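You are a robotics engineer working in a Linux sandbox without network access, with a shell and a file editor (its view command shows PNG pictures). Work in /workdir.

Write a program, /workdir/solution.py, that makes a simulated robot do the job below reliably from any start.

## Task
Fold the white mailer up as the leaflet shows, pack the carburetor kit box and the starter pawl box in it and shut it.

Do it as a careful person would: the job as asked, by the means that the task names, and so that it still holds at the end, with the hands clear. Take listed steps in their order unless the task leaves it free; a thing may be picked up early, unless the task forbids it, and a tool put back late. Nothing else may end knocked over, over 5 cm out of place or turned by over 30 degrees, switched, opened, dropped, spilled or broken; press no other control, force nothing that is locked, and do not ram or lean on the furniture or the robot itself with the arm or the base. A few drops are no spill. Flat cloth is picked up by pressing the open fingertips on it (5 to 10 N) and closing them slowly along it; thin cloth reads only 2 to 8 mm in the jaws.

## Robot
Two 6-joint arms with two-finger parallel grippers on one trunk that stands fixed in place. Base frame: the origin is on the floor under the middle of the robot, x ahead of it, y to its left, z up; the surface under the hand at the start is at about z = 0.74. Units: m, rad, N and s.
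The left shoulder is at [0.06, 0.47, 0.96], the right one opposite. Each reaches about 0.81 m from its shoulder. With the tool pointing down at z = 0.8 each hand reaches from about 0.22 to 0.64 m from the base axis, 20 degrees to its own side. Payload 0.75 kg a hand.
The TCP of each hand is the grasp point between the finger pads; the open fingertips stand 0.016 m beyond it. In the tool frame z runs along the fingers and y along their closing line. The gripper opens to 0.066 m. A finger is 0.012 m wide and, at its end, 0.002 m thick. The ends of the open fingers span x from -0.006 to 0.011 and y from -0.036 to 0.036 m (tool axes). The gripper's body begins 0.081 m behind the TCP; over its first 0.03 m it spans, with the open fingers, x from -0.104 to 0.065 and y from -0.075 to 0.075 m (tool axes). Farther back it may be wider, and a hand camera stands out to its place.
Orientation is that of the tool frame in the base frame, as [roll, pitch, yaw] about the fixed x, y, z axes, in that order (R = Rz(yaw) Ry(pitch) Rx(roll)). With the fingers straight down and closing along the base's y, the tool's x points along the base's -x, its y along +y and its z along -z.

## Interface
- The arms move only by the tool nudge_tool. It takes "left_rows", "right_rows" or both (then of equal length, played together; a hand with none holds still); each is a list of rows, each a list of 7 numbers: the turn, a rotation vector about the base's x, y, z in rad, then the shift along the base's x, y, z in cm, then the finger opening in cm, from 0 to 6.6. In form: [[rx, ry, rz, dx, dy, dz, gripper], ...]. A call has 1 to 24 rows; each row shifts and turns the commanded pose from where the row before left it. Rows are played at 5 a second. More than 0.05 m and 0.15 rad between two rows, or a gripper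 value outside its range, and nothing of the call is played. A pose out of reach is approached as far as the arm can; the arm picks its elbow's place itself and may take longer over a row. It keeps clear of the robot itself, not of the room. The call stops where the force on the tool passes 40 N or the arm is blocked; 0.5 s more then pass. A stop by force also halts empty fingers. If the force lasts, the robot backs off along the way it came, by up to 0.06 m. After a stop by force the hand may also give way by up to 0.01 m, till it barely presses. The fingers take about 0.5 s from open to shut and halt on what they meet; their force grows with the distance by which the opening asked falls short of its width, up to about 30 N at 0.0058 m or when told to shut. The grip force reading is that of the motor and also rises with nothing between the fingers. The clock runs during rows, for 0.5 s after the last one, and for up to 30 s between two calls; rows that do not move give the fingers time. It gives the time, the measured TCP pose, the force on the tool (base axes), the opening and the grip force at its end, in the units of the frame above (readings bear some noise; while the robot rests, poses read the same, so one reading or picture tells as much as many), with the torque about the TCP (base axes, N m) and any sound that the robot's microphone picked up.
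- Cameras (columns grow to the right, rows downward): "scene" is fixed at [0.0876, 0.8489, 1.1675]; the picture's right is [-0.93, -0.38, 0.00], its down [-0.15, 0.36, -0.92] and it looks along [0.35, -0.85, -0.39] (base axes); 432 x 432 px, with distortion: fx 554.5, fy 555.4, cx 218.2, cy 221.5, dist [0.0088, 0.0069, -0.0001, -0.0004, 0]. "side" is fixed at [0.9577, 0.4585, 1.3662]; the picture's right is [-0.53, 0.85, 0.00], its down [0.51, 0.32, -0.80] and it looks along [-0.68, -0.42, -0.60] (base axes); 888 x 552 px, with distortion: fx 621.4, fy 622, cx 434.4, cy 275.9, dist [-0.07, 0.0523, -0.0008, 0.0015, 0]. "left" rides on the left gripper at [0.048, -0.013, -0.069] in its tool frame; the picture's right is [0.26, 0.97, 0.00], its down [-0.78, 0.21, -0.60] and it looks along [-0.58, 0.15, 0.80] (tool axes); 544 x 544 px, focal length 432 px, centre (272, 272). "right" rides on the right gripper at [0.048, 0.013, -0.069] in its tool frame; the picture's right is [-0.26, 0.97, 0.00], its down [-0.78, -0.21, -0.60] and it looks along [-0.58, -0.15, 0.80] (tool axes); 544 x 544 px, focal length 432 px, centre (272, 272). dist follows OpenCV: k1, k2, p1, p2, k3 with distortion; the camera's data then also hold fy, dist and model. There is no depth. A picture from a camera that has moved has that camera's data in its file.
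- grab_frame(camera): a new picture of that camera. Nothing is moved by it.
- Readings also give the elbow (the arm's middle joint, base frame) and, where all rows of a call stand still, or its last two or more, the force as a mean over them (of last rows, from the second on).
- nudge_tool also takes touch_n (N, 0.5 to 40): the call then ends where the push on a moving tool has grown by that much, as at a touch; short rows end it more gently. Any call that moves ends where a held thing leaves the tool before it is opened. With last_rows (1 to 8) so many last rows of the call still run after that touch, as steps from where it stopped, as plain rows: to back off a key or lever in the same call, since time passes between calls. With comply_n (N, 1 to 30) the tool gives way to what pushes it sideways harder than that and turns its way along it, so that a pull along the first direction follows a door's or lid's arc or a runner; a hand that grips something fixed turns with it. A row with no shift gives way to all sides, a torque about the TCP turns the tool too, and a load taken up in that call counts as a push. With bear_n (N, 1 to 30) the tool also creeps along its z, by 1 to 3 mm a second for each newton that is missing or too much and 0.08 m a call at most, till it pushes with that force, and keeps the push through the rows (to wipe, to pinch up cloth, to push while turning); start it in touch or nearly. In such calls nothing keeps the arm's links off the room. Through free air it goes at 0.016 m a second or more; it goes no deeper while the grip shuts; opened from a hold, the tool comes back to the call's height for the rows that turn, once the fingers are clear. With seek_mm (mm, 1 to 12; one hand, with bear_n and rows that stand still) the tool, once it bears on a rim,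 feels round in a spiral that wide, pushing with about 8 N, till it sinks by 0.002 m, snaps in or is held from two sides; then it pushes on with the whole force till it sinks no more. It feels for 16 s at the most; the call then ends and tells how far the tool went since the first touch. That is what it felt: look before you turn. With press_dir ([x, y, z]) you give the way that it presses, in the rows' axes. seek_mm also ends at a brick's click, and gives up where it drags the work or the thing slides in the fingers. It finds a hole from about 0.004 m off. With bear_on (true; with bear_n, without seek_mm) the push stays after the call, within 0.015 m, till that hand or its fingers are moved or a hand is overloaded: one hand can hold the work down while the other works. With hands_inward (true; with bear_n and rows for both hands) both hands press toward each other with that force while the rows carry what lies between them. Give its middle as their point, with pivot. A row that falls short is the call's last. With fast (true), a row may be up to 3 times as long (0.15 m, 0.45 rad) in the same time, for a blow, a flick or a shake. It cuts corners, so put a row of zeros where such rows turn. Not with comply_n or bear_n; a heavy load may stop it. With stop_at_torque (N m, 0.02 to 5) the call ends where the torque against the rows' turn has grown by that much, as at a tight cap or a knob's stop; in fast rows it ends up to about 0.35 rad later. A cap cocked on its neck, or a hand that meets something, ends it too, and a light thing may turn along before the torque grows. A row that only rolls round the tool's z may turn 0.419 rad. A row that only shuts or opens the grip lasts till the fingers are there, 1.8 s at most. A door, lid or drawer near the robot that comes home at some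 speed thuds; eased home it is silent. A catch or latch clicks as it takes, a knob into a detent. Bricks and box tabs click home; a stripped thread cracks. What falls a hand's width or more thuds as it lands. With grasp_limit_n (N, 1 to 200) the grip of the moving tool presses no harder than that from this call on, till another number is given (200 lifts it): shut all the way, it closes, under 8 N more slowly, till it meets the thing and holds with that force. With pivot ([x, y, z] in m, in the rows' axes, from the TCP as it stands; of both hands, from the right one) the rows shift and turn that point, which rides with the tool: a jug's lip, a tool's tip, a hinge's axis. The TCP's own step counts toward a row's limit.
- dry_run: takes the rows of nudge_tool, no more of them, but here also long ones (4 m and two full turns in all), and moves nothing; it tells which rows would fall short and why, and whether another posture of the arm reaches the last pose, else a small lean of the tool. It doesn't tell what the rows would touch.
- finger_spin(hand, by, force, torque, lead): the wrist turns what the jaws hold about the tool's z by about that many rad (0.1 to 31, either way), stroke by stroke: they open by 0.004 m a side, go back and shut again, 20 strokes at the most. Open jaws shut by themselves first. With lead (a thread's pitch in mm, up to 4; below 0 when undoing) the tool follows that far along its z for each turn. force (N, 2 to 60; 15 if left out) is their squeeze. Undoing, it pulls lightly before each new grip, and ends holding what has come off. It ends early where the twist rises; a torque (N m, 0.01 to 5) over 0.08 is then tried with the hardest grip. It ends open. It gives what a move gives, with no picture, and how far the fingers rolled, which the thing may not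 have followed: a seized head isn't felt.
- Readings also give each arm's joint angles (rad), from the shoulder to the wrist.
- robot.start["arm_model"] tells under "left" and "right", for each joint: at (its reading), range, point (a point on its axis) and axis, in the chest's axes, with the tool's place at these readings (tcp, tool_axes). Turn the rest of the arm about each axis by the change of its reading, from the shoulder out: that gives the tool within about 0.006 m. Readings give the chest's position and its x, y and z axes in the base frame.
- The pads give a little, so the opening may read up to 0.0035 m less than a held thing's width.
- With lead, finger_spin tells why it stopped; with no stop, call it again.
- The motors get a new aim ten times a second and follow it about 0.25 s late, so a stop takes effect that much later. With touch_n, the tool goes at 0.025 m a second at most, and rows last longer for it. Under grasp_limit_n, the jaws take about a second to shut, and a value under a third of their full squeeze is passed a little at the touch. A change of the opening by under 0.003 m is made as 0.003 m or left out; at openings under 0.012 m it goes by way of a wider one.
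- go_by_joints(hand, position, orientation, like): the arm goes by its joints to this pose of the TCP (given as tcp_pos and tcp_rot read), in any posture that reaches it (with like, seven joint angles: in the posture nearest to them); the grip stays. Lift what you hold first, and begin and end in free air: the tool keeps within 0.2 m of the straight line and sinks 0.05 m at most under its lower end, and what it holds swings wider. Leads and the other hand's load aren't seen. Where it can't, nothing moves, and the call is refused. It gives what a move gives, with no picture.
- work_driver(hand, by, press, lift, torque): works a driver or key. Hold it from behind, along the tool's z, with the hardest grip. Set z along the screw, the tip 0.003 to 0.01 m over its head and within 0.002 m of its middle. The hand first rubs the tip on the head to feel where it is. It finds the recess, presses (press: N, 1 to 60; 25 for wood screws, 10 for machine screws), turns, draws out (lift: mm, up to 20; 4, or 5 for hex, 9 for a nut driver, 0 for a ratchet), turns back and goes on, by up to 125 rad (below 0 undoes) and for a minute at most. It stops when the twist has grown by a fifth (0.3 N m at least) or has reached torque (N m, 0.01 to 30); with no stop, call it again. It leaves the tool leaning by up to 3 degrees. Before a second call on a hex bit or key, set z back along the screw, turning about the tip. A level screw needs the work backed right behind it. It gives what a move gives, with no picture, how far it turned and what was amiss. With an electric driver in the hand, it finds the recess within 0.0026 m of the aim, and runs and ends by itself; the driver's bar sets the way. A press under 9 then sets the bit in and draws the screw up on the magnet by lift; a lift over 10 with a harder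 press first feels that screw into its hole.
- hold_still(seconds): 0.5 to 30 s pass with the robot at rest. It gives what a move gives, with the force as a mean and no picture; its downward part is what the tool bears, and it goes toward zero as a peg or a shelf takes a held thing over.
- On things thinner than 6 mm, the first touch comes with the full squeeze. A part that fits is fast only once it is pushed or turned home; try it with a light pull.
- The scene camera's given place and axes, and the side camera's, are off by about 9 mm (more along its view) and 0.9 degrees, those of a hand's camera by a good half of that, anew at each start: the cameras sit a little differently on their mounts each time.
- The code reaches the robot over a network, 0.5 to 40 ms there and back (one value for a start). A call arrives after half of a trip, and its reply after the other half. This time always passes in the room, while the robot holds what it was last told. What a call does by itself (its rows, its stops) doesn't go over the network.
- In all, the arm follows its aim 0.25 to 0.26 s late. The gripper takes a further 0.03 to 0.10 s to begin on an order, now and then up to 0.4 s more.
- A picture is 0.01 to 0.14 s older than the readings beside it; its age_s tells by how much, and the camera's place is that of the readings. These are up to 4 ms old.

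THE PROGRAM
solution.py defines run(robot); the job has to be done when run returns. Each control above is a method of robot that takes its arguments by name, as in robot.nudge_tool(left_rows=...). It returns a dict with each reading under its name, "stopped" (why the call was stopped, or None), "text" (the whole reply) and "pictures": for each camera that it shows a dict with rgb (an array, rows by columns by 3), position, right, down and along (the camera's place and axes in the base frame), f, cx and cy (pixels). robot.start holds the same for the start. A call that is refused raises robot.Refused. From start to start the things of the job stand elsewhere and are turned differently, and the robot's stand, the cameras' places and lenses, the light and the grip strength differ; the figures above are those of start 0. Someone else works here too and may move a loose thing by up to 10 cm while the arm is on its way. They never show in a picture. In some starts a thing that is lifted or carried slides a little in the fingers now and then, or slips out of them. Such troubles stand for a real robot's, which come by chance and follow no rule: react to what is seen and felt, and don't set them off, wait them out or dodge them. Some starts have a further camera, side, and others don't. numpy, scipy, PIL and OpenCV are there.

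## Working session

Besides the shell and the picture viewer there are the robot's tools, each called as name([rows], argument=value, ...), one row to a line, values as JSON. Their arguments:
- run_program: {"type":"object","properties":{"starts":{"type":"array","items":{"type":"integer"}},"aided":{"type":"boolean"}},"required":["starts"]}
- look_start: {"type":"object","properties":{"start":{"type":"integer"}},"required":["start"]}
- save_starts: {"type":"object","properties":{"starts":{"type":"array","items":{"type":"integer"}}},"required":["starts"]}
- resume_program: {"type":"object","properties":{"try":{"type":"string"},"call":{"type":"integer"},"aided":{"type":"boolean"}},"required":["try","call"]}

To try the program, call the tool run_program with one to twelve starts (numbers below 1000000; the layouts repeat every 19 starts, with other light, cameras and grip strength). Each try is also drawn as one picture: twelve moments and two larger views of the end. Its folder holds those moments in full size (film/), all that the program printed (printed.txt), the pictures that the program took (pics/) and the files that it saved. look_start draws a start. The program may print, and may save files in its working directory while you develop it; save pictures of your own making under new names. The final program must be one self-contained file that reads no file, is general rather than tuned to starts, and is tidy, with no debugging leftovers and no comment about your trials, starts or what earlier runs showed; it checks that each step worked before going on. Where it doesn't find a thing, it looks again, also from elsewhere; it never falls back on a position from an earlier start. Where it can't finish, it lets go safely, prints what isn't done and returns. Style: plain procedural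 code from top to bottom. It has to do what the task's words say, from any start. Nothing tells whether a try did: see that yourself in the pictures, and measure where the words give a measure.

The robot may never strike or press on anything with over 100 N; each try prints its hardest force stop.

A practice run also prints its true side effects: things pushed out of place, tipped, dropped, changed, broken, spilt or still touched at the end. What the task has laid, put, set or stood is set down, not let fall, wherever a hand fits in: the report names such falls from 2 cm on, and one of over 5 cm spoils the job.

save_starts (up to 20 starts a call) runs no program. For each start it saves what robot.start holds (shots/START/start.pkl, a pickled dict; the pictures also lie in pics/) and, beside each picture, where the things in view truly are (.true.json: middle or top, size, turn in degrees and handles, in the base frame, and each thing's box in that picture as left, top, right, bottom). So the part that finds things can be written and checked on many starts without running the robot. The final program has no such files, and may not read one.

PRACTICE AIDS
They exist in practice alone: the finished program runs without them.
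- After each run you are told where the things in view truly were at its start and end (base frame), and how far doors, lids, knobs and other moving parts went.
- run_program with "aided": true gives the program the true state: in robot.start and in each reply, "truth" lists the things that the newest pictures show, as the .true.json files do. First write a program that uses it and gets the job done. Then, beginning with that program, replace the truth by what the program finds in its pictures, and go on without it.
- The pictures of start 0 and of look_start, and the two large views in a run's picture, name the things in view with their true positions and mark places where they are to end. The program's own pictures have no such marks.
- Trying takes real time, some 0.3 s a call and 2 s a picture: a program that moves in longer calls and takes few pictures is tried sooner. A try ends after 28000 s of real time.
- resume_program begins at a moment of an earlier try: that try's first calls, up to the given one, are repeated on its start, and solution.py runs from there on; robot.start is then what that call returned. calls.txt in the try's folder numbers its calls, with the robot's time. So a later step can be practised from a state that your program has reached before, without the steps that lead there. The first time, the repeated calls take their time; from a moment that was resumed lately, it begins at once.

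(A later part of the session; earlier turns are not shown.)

```bash
cd /workdir; sed -n 900,1450p solution.py
```

```text
        edge = cv2.GaussianBlur(edge, (0, 0), 0.8)
        fine.append(cv2.GaussianBlur(cv2.dilate(edge, np.ones((3, 3))), (0, 0), 1.0))
        coarse.append(cv2.GaussianBlur(cv2.dilate(edge, np.ones((7, 7))), (0, 0), 2.5))
    return dict(picture=picture, camera=camera_of(picture), slopes=slopes, hidden=hidden,
                charts=np.array([fine, coarse]))


def in_view(view, points, tangents):
    """Where edge points fall in a picture, the edges' normals there, and whether the picture shows that place."""
    uv = project(points, view["camera"], view["picture"])
    along = project(points + tangents * 1e-3, view["camera"], view["picture"]) - uv
    normals = along[..., ::-1] * [1, -1] / (np.linalg.norm(along, axis=-1, keepdims=True) + 1e-9)
    shown = inside(uv, view["picture"], 4)
    cells = np.round(uv * shown[..., None]).astype(int)
    return uv, normals, shown & (view["hidden"][cells[..., 1], cells[..., 0]] == 0)


def support(view, points, tangents, level=0):
    """For each edge point: how edge-like the picture is there, whether it is shown, and a number for its pixel cell."""
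    uv, normals, shown = in_view(view, points, tangents)
    u, v = np.moveaxis(np.round(uv * shown[..., None]).astype(int), -1, 0)
    way = np.round(np.arctan2(normals[..., 1], normals[..., 0]) * 8 / np.pi).astype(int) % 8
    return view["charts"][level][way, v, u], shown, (u // 5 * 1000 + v // 5) * 2 + way // 4


def nearest_steps(view, uv, normals, signs, reach):
    """The offsets (px) along the normals to the best steps: rising for sign 1, falling for -1, either for 0."""
    s = np.arange(-reach - 1, reach + 1.1, 0.5)
    spots = (uv[:, None] + normals[:, None] * s[:, None]).astype(np.float32)
    slope = sum(cv2.remap(view["slopes"][k], spots, None, cv2.INTER_LINEAR) * normals[:, k, None, None] for k in (0, 1))
    steep = np.linalg.norm(slope, axis=2) * (slope.sum(2) * signs[:, None] >= 0)
    peaks = (steep[:, 1:-1] >= steep[:, :-2]) & (steep[:, 1:-1] > steep[:, 2:])
    best = np.argmax(peaks * np.minimum(steep[:, 1:-1], 0.15) * np.exp(-0.7 * (s[1:-1] / reach) ** 2), axis=1)
    rows = np.arange(len(best))
    before, top, after = (steep[rows, best + k] for k in range(3))
    return s[best + 1] + 0.25 * (after - before) / np.maximum(2 * top - before - after, 1e-6), top * peaks[rows, best]


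def refine(views, x, spread, lines, seen_lines, reaches):
    """Move the figures x, and the cameras a little, till a thing's lines lie on the steps in the pictures.

    lines(x) gives points and tangents; seen_lines(view, x) picks (index, sign, weight) for one picture.
    """
    count, prior = len(x), x
    slack = np.array([[0.001] * 3 + [0.003] * 3] * len(views)).ravel()
    spread, state = np.r_[spread, slack], np.zeros(count + len(slack))
    cameras = [view["camera"] for view in views]

    def moved(k, change):
        return cameras[k][0] + change[:3], rot(change[3:]) @ cameras[k][1]

    for reach in reaches:
        points, tangents = lines(x)
        nudged = np.array([lines(x + step)[0] for step in np.diag(spread[:count] * 0.01)])
        normal, pull = np.eye(len(state)), -state
        for k, view in enumerate(views):
            own = slice(count + 6 * k, count + 6 * k + 6)
            change = (state * spread)[own]
            view["camera"] = moved(k, change)
            index, signs, weights = seen_lines(view, x)
            uv, normals, shown = in_view(view, points[index], tangents[index])
            if not shown.any():
                continue
            offsets, steep = nearest_steps(view, uv * shown[:, None], normals, signs, reach)
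            weights = weights * shown * steep ** 2 / (steep ** 2 + 0.04 ** 2)
            weights /= 4 * (1 + (offsets / (0.35 * reach)) ** 2)
            rates = np.zeros((len(state), len(index)))
            rates[:count] = ((project(nudged[:, index], view["camera"], view["picture"]) - uv) * normals).sum(2) * 100
            shaken = [project(points[index], moved(k, change + step), view["picture"])
                      for step in np.diag(spread[own] * 0.01)]
            rates[own] = ((np.array(shaken) - uv) * normals).sum(2) * 100
            normal, pull = normal + rates * weights @ rates.T, pull + rates @ (weights * offsets)
        state = state + np.linalg.solve(normal, pull)
        x = prior + (state * spread)[:count]
    for k, view in enumerate(views):
        view["camera"] = cameras[k]
    return x


# ---------------------------------------------------------------- the mailer in pictures

NAMES = list(PANELS)


def panel_edges(step):
    """Points along all cut edges and creases: panel number, place (m), tangent, and whether it is a crease."""
    rows = []
    for number, (parent, _, _, outline) in enumerate(PANELS.values()):
        for a, b in zip(np.array(outline), np.roll(outline, -1, 0)):
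            along, count = unit(b - a), max(round(np.linalg.norm(b - a) / step), 1)
            for p in a + (b - a) * (np.arange(count)[:, None] + 0.5) / count:
                beyond = on_blank(LABELS, p + [along[1], -along[0]])
                other = NAMES[beyond] if beyond < 255 else ""
                if not other or PANELS[other][0] != NAMES[number]:
                    rows.append([number, *p / 1000, 0, *along, 0, other == parent])
    rows = np.array(rows)
    return rows[:, 0].astype(int), rows[:, 1:4], rows[:, 4:7], rows[:, 7] > 0


EDGE_PANEL, EDGE_POINT, EDGE_WAY, CREASE = panel_edges(5)
EDGE_PARENT = np.array([NAMES.index(panel[0] or "floor") for panel in PANELS.values()])[EDGE_PANEL]


def figures():
    """The mailer's place and its folds as one vector."""
    return np.r_[NOW["place"], [NOW["folds"][name] for name in NAMES[1:]]]


def posed(x):
    """The panels' frames, the edge points and their tangents, for these figures."""
    R, t = map(np.array, zip(*panel_frames(x[:3], dict(zip(NAMES[1:], x[3:]))).values()))
    return (R, t, np.einsum("nij,nj->ni", R[EDGE_PANEL], EDGE_POINT) + t[EDGE_PANEL],
            np.einsum("nij,nj->ni", R[EDGE_PANEL], EDGE_WAY))


def unhidden(camera, R, t, points):
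    """Which edge points no panel hides from a camera. Creases count where they are bent toward it."""
    eye = np.einsum("pi,pij->pj", camera[0] - t, R)
    heights = R[:, :, 2] @ points.T - (R[:, :, 2] * t).sum(1)[:, None]
    panel, point = np.nonzero(heights * np.sign(eye[:, 2:]) < -0.001)
    local = np.einsum("ni,nij->nj", points[point] - t[panel], R[panel])
    crossing = local + (eye[panel] - local) * (local[:, 2:] / (local[:, 2:] - eye[panel, 2:]))
    seen = np.ones(len(points), bool)
    seen[point[on_blank(LABELS, crossing * 1000) == panel]] = False
    bent = (R[EDGE_PANEL, :, 2] * R[EDGE_PARENT, :, 2]).sum(1) < 0.85
    return seen & (~CREASE | bent & (np.minimum(eye[EDGE_PANEL, 2], eye[EDGE_PARENT, 2]) < 0))


def mailer_score(views, x, level=0):
    """How well the pictures bear out these figures: edges that are there count for them, missing ones against."""
    R, t, points, tangents = posed(x)
    score = count = 0
    for view in views:
        seen = unhidden(view["camera"], R, t, points)
        value, shown, cells = support(view, points[seen], tangents[seen], level)
        first = np.unique(cells[shown], return_index=True)[1]
        weights = np.where(CREASE[seen][shown][first], 0.5, 1)
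        score, count = score + weights @ (value[shown][first] - 0.3), count + weights.sum()
    return score, count


def mailer_lines(x):
    """Both corner lines of each cut edge, inner face first; for creases the outer corner."""
    R, _, points, tangents = posed(x)
    inward = R[EDGE_PANEL, :, 2]
    faces = np.where(CREASE[:, None], (inward + R[EDGE_PARENT, :, 2]) * 0.7, inward) * CARD / 2
    return np.vstack([points + faces, points - faces]), np.vstack([tangents, -tangents])


def seen_mailer_lines(view, x):
    """A cut edge that faces the camera is a dark band between two steps; any other shows one step."""
    R, t, points, tangents = posed(x)
    seen = unhidden(view["camera"], R, t, points)
    toward = view["camera"][0] - points
    inner = (toward * R[EDGE_PANEL, :, 2]).sum(1) > 0
    width = (toward * np.cross(tangents, R[EDGE_PANEL, :, 2])).sum(1) / (toward ** 2).sum(1) * CARD
    band = ~CREASE & (width * view["picture"]["f"] > 0.8)
    index = np.flatnonzero(np.r_[seen & ~CREASE & (inner | band), seen & (CREASE | ~inner | band)])
    edge = index % len(points)
    return index, band[edge], np.where(CREASE[edge], 0.2, np.where(band[edge], 0.7, 1))


def best_place(views, x, distance, degrees, sure):
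    """The figures with the place that fits the sure edges best, within a distance and a turn."""
    R, t, points, tangents = posed(x)
    shifts = np.pad(lattice([-distance] * 2, [distance] * 2, max(0.005, distance / 18)), ((0, 0), (0, 1)))
    turns = np.radians(np.linspace(-degrees, degrees, int(degrees / 2.5) * 2 + 1))
    scores = np.zeros((len(turns), len(shifts)))
    for view in views:
        picked = np.flatnonzero(unhidden(view["camera"], R, t, points) & sure & ~CREASE)[::3]
        for k, spin in enumerate(rot(EZ * angle) for angle in turns):
            moved = (points[picked] - t[0]) @ spin.T + t[0] + shifts[:, None]
            value, shown, _ = support(view, moved, tangents[picked] @ spin.T, 1)
            scores[k] += ((value - 0.3) * shown).sum(1)
    k, i = np.unravel_index(scores.argmax(), scores.shape)
    return np.r_[x[:2] + shifts[i, :2], x[2] + turns[k], x[3:]]


def scan_fold(views, x, name, expected, price, level):
    """The figures with the angle of one fold that fits best; leaving the expected angle has a price."""
    k = NAMES.index(name) + 2
    low, high = {"ear": (-60, 150), "wing": (-24, 150), "flap": (-9, 130)}.get(name.split()[-1], (-3, 115))
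    step = 1.5 if name in ("back", "lid") else 3

    def worth(angle):
        score, _ = mailer_score(views, np.r_[x[:k], angle, x[k + 1:]], level)
        return score - price * min(abs(angle - expected[k]) / 20, 1)

    best = max([x[k], *np.arange(low, high, 2 * step)], key=worth)
    return np.r_[x[:k], max(best + step * np.array([0, -1, 1, -0.5, 0.5]), key=worth), x[k + 1:]]


def lineage(name):
    return [name] + lineage(PANELS[name][0]) if name else []


def loose_folds(doubt):
    """The folds that may have changed: not those that are still flat and untouched, nor those in a locked side."""
    locked = [hand + part for hand in SIDE if NOW["folds"][hand + " outer"] > 85
              for part in (" front ear", " back ear", " top", " inner")]
    return [name for name in NAMES[1:] if name not in locked and (NOW["folds"][name] or name in doubt)]


def fit_mailer(views, doubt, distance, degrees):
    """The mailer's figures as the pictures show them, and the share of its edges that they bear out."""
    expected, free = figures(), loose_folds(doubt)
    sure = np.array([not set(lineage(name)) & set(doubt) for name in NAMES])[EDGE_PANEL]
    spread = np.r_[0.01, 0.01, 0.1, [8 if name in free else 0.3 for name in NAMES[1:]]]
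    x = best_place(views, expected, distance, degrees, sure)
    for level, reaches in ((1, (7, 5, 4)), (0, (4, 3, 2.5, 2))):
        for name in free:
            x = scan_fold(views, x, name, expected, 4 if name in doubt else 10, level)
        x = refine(views, x, spread, mailer_lines, seen_mailer_lines, reaches)
    score, count = mailer_score(views, x)
    return x, score / max(count, 1) + 0.3


def look_pose(hand, azimuth=-64, distance=0.38):
    x, y, _ = at(0, 15, 0)
    target = np.array([np.clip(x, 0.33, 0.42), np.clip(y, -0.1, 0.1), TABLE + 0.04])
    return view_pose(hand, target, tilted(azimuth * SIDE[hand], 8), distance)


def look(*doubt):
    """Find the mailer's place and folds anew; doubt names the folds that were just worked on."""
    best = (0.0, None)
    for azimuth, distance in ((-64, 0.38), (-40, 0.42)):
        for hand in outward(SIDE):
            fly_empty(hand, look_pose(hand, azimuth, distance))
        views = [edge_view(snap(name)) for name in (*SIDE, *FIXED) if name in SIDE or name in NOW]
        for reach, degrees in ((0.025, 8), (0.06, 25), (0.13, 50)):
            x, share = fit_mailer(views, doubt, reach, degrees)
            best = max(best, (share, x), key=lambda found: found[0])
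            if share > 0.55:
                break
        if best[0] > 0.52:
            break
    if best[0] < 0.45:
        raise Stuck("the mailer is not seen well enough")
    NOW["place"] = best[1][:3]
    NOW["folds"].update({name: best[1][NAMES.index(name) + 2] for name in loose_folds(doubt)})


# ---------------------------------------------------------------- the small boxes in pictures

SIZES = {"carburetor kit box": np.array([0.085, 0.052, 0.018]), "starter pawl box": np.array([0.065, 0.042, 0.02])}


def box_colour(name, picture):
    """From 0 to 1: how much each pixel has of the blue or the orange of this box's print."""
    red, green, blue = np.moveaxis(np.log(cv2.GaussianBlur(picture["rgb"].astype(np.float32), (0, 0), 0.8) + 8), 2, 0)
    if name == "carburetor kit box":
        return np.clip((blue - red - 0.05) / 0.3, 0, 1) * (blue - green > 0.15)
    return np.clip((red - blue - 1.35) / 0.5, 0, 1) * (red - green > 0.62) * (green - blue > 0.6)


def box_edges(size):
    """Points on a box's twelve edges, their tangents, and the normals of the two faces that meet there."""
    rows = []
    for along, first, second in ((EX, EY, EZ), (EY, EZ, EX), (EZ, EX, EY)):
        for t in np.linspace(-0.42, 0.42, int(size @ along / 0.004)):
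            rows += [[(along * t + (first * a + second * b) / 2) * size, along, first * a, second * b]
                     for a in (-1, 1) for b in (-1, 1)]
    return np.moveaxis(np.array(rows), 1, 0)


def box_edge_weights(edges, middle, axes, eye):
    """1 for a box's edges that face this eye, less for its lower ones, 0 for those behind it."""
    points, _, first, second = edges
    toward = (eye - middle) @ axes - points
    facing = np.maximum((toward * first).sum(1), (toward * second).sum(1)) > 0
    return facing * np.where(first[:, 2] + second[:, 2] > 0, 1, 0.4)


def fit_box(name, views, x, spread, pose_of):
    """Refine the figures x that set a box's pose. Also gives how far the pictures bear out its edges and colour."""
    edges = box_edges(SIZES[name])

    def lines(x):
        middle, axes = pose_of(x)
        return middle + edges[0] @ axes.T, edges[1] @ axes.T

    def seen_lines(view, x):
        weights = box_edge_weights(edges, *pose_of(x), view["camera"][0])
        return np.flatnonzero(weights), np.zeros(np.count_nonzero(weights)), weights[weights > 0]

    scale = views[0]["picture"]["f"] / np.linalg.norm(pose_of(x)[0] - views[0]["camera"][0]) / 1000
    x = refine(views, x, spread, lines, seen_lines, [max(round(reach * scale), 2) for reach in (3.5, 2.5, 1.5, 1, 1)])
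    middle, axes = pose_of(x)
    top = middle + (lattice([-0.45, -0.45, 0.5], [0.45, 0.45, 0.5], 0.1) * SIZES[name]) @ axes.T
    borne = colour = weight = count = 0
    for view in views:
        value, shown, _ = support(view, *lines(x))
        weights = box_edge_weights(edges, middle, axes, view["camera"][0]) * shown
        uv, _, shown = in_view(view, top, EX)
        borne, weight = borne + value @ weights, weight + weights.sum()
        colour, count = colour + sample(box_colour(name, view["picture"]), uv) @ shown, count + shown.sum()
    return x, borne / max(weight, 20) * min(colour / max(count, 40) / 0.2, 1)


def find_box(name, picture, near=None, reach=0.03):
    """A box that lies flat, in a hand's picture, anywhere on the table or near a point. None if it is not seen."""
    view, size = edge_view(picture), SIZES[name]
    colour, top = box_colour(name, picture) * (view["hidden"] == 0), TABLE + size[2]
    printed = np.maximum(colour, np.clip((paleness(picture["rgb"]) + 0.62) / 0.15, 0, 1))
    low, high = ([0.16, -0.62], [0.75, 0.56]) if near is None else (near[:2] - reach, near[:2] + reach)
    spots = np.pad(lattice(low, high, 0.008), ((0, 0), (0, 1))) + EZ * top
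    patch = lattice([-0.016, -0.016, 0], [0.016, 0.016, 0], 0.006)
    uv = project(spots[:, None] + patch, view["camera"], picture)
    amount = (sample(colour, uv) * inside(uv, picture)).mean(1)
    edges, face, found = box_edges(size), lattice([-0.43, -0.42, 0], [0.43, 0.42, 0], 0.12) * size, []
    while amount.max() > 0.12 and len(found) < 3:
        seed = spots[amount.argmax()]
        amount[np.linalg.norm(spots - seed, axis=1) < 0.06] = 0
        places, choices = seed + np.pad(lattice([-0.033] * 2, [0.033] * 2, 0.003), ((0, 0), (0, 1))), []
        for yaw in np.radians(np.arange(0, 180, 5.0)):
            axes = rot(EZ * yaw)
            weights = box_edge_weights(edges, seed, axes, view["camera"][0])
            value, shown, _ = support(view, places[:, None] + (edges[0] - EZ * size / 2) @ axes.T, edges[1] @ axes.T, 1)
            uv, _, on_face = in_view(view, places[:, None] + face @ axes.T, EX)
            score = ((value - 0.3) * shown) @ weights / weights.sum() + ((sample(printed, uv) - 0.6) * on_face).mean(1)
            score += np.minimum((sample(colour, uv) * on_face).mean(1), 0.45)
            choices.append((score.max(), *places[score.argmax(), :2], yaw, top - size[2] / 2 + 0.001))
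        found.append(fit_box(name, [view], np.array(max(choices)[1:]), np.array([0.005, 0.005, 0.08, 0.001]),
                             lambda x: (x[[0, 1, 3]], rot(EZ * x[2]))))
    x, share = max(found, key=lambda fit: fit[1], default=(None, 0))
    return dict(middle=x[[0, 1, 3]], yaw=x[2], size=size) if share > 0.4 else None


def picture_of(hand, target, distance):
    """A picture of a spot on the table from any pose that is free, or None."""
    for tilt in (-12, 5, -30):
        for veer in (0, -45, 45, -90, 90, -135, 135):
            pose = view_pose(hand, target, tilted(heading(hand, target) + veer * SIDE[hand], tilt), distance)
            if roomy(hand, pose):
                fly_empty(hand, pose)
                return snap(hand)
    return None


def look_for_box(name):
    """Find a small box: where it was last seen, or else by looking over the table, one half after the other."""
    side = -np.sign(SLOTS[name])
    spots = [(x, y * way) for way in (side, -side)
             for x, y in ((0.38, 0.33), (0.48, 0.2), (0.33, 0.14), (0.36, 0.47), (0.52, 0.38))]
    box = NOW["boxes"].get(name)
    for x, y in ([box["middle"][:2]] if box else []) + spots:
        hand = "left" if y > 0 else "right"
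        park(OTHER[hand])
        picture = picture_of(hand, np.array([x, y, TABLE]), 0.34)
        box = picture and find_box(name, picture)
        if box:
            picture = picture_of(hand, box["middle"], 0.25)
            box = NOW["boxes"][name] = picture and find_box(name, picture, box["middle"]) or box
            return box
    raise Stuck("the %s was not found" % name)


# ---------------------------------------------------------------- hands on the mailer

def spot(hand, point, axes, finger=0.0):
    """A pose given for the mailer's right side, mirrored for the left hand.

    The point (mm) lies by finger from the middle of the jaws, along their closing line.
    """
    point = np.array(point, float) - axes[:, 1] * finger
    if hand == "left":
        point, axes = point * [-1, 1, 1], np.diag([-1, 1, 1]) @ axes @ np.diag([1, -1, 1])
    return pose_at(point, axes)


def raised(pose, height):
    return pose[0] + EZ * height / 1000, pose[1]


def drawn_back(pose, distance):
    return pose[0] - pose[1][:, 2] * distance / 1000, pose[1]


def lifted(pose, height):
    """Off a pressed place: straight up at first, then along a steep tool's own axis."""
    return drawn_back(raised(pose, 6), height - 6) if pose[1][2, 2] < -0.86 else raised(pose, height)


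def touch_down(hand, pose):
    """Lower the hand to this pose, and on until it is held up. How much higher (mm) that was."""
    move(free=True, **{hand: lifted(pose, 20)})
    move(step=5, free=True, **{hand: lifted(pose, 12)})
    move(step=5, **{hand: raised(pose, 6)})
    lag = min((tip(hand)[0] - pose[0])[2] * 1000 - 6, 2)
    for depth in (3.5, 6, 8.5, 11):
        move(step=4, **{hand: raised(pose, -depth)})
        height = (tip(hand)[0] - pose[0])[2] * 1000
        if height + depth > max(lag, 0) + 3:
            break
    return height


def hold_down(hand, x, y, axes, opening, force=12.0, height=40, z=4):
    """Press the card down with both fingertips."""
    pose = spot(hand, (x, y, z), axes)
    fly(hand, lifted(pose, height), opening)
    pose = ARM[hand]["held"] = raised(pose, touch_down(hand, pose))
    move(step=4, **{hand: pressed(hand, pose, -EZ * force)})


def hold_floor(hand, x, y, lean, force=18.0):
    """Hold the mailer by its floor, leaning away from the back wall."""
    hold_down(hand, x, y, turn(EX, lean) @ tilted(180, 0, -90), OPEN, force)


def let_go(hand, height=45):
    """Lift a hand that held the mailer down."""
    move(step=20, **{hand: [lifted(ARM[hand]["held"], 8), lifted(ARM[hand]["held"], height)]})


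def pry(hand, edge, spin, radius, height, force):
    """Set one open finger on the table against a panel's side edge, push, and draw the edge up.

    Gives the height (mm) at which the table was felt.
    """
    def at_edge(depth, z):
        return spot(hand, (edge[0] - depth, edge[1], z), tilted(180, 10, spin), -OPEN / 2 * np.sign(spin))

    fly(hand, at_edge(-6, 40), OPEN)
    table = touch_down(hand, at_edge(-6, 0))
    way = unit(at_edge(1, 0)[0] - at_edge(0, 0)[0])
    push = (pressed(hand, at_edge(0, 0), way * force)[0] - at_edge(0, 0)[0]) @ way * 1000
    move(step=3, **{hand: [at_edge(-4, table - 2)] + [at_edge(push, table - 1.5)] * 3})
    arc = [at_edge(push * (1 - 0.5 * t * t) + radius - np.sqrt(radius ** 2 - (t * height) ** 2), t * height)
           for t in (0.25, 0.5, 0.75, 1)]
    move(step=2, **{hand: arc})
    move(step=8, **{hand: [at_edge(-12, height), at_edge(-12, height + 25)]})
    return table


def on_arc(x, hinge, radius, angle, behind=1.4):
    """A point on the outer face of a wall that turns about the level line Y = hinge."""
    c, s = np.cos(np.radians(angle)), np.sin(np.radians(angle))
    return np.array([x, hinge + np.sign(hinge) * (radius * c + behind * s), 1.4 + radius * s - behind * c])


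def start_wall(hand, end):
    """Bend an ear of the front (end -1) or back wall (1) up, slide a finger on under the wall, and lift that."""
    def under(angle, out=0.0):
        axes = tilted(180, np.interp(angle, [6, 92], [57, 74]), 90 - max(end, 0) * 0.45 * max(angle - 20, 0))
        point = on_arc(72 + out, 51.5 * end, 55, angle, 1.4 + 3 * np.sin(np.radians(angle)))
        return spot(hand, point, axes, -OPEN / 2)

    hold_floor(OTHER[hand], *((22, -12, 7) if end > 0 else (30, 4, 16)))
    table = pry(hand, (131.5, 72 if end > 0 else -88), 90 * end, 46.5, 33, 6.5)
    fly(hand, raised(under(3, 75), 30))
    move(free=True, step=10, **{hand: raised(under(3, 75), table + 4)})
    settle(hand)
    move(step=6, **{hand: [raised(under(angle, out), table + spare)
                           for angle, out, spare in ((3, 30, 3.5), (4, 14, 2), (7, 0, 1))]})
    move(step=6, **{hand: [under(angle) for angle in (18, 30, 45, 60, 75, 90, 100)]})
    dwell(3)
    move(step=10, **{hand: [under(70), under(46), under(44, 75), raised(under(44, 75), 40)]})
    wall = "back" if end > 0 else "front"
    NOW["folds"].update({wall: 47, "%s %s ear" % (hand, wall): 22})
    let_go(OTHER[hand])


def bend_wall(hand, on_wall, end, first, last):
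    """Push a wall round its crease until the fingertips have come to the last angle, and keep it there a while.

    Each aim lies beyond the wall by as much as the soft arm fell short of the one before.
    """
    lead = np.zeros(3)
    for angle in [*np.linspace(first, last - 8, 7), *np.arange(last - 4, last + 16, 2)]:
        pose = on_wall(angle)
        if not move(step=6, **{hand: (pose[0] + lead, pose[1])}):
            raise Stuck("the %s hand was held up" % hand)
        _, y, z = in_mailer(tip(hand)[0])
        if np.degrees(np.arctan2(z - 1.4, y * end - 51.5)) > last - 1:
            break
        if angle < last - 6:
            lead += pose[0] - tip(hand)[0]
            lead *= 0.02 / max(0.02, np.linalg.norm(lead))
    dwell(4)


def hold_side(hand):
    """Hold the mailer by a side that still lies flat."""
    hold_down(hand, 146, 0, tilted(180, 38, 0), OPEN, 22)


def flatten_back():
    """Fold the back wall far down over the floor by its lid, so that it springs back to upright."""
    def on_lid(angle, out=0.0):
        slope = np.radians(angle + np.interp(angle, [34, 125, 150], [0, 6, 0]))
        up = np.interp(angle, [105, 150], [32, -6])
        point = on_arc(55, 51.5, 69.2, angle, 0) + rot(EX * slope) @ [0, up, -4]
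        axes = tilted(np.interp(angle, [90, 150], [195, 180]), np.interp(angle, [35, 60, 90, 150], [77, 82, 70, 42]), 0)
        return spot("right", point - unit(axes[:, 2] * [1, 1, 0]) * out, axes)

    first = min(NOW["folds"]["back"] - 6, 70)
    hold_side("left")
    fly("right", raised(on_lid(first, 95), 15), 0)
    move(free=True, step=10, right=on_lid(first, 95))
    move(step=10, right=on_lid(first))
    bend_wall("right", on_lid, 1, first + 14, 146 if first < 60 else 151)
    move(step=12, right=[on_lid(angle) for angle in (145, 130, 110, 90, 76)] + [on_lid(74, 80)])
    NOW["folds"].update({"back": 89, "lid": 2, "left back ear": -28, "right back ear": -28})
    let_go("left")


def flatten_front():
    """Fold the front wall far down over the floor, so that it springs back to upright."""
    def on_front(angle):
        axes = turn(EX, np.interp(angle, [50, 150], [5, 24])) @ tilted(180, 0, -90)
        radius, behind = np.interp(angle, [40, 60, 140], [64, 58, 54]), np.interp(angle, [40, 90, 175], [12, 7, 3])
        return spot("right", on_arc(-15, -51.5, radius, angle, behind), axes)

    first = min(NOW["folds"]["front"] - 12, 60)
    hold_side("left")
    start = on_front(first)
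    start = (start[0] + at(0, -14, 0) - at(0, 0, 0), start[1])
    fly("right", raised(start, 30), 0)
    move(free=True, step=10, right=start)
    bend_wall("right", on_front, -1, first + 4, 152 if first < 55 else 156)
    move(step=10, right=[on_front(angle) for angle in (140, 120, 100, 75)] + [raised(on_front(68), 70)])
    NOW["folds"].update({"front": 89, "left front ear": -20, "right front ear": -20})
    let_go("left")


def on_panel(name, folds, x, y, behind):
    """A point (mm, in the mailer's frame) behind a panel, with these folds changed, and the way to push it on."""
    R, t = panel_frames(np.zeros(3), {**NOW["folds"], **folds})[name]
    return R @ [x, y, -behind] + (t - EZ * TABLE) * 1000, R[:, 2]


def stage_of(hand, point, axes, finger, opening, force):
    """One finger (+1 or -1 along the closing line) at a point, pushing with a force given in the mailer's frame."""
    return (spot(hand, point, axes, finger * opening / 2), float(opening),
            rot(EZ * NOW["place"][2]) @ (force * np.array([-SIDE[hand], 1, 1])))


def sweep(hand, stages, most=0.016):
    """Push through (pose, opening, force) stages, aiming beyond each by as much as the arm fell short of the last."""
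    lead = np.zeros(3)
    for pose, opening, force in stages:
        aim = pressed(hand, pose, force)
        if not move(step=6, grips={hand: opening}, **{hand: (aim[0] + lead, pose[1])}):
            raise Stuck("the %s hand was held up" % hand)
        lead = 0.5 * lead + 0.7 * (pose[0] - tip(hand)[0])
        lead *= most / max(most, np.linalg.norm(lead))


def fold_ear(hand, end):
```

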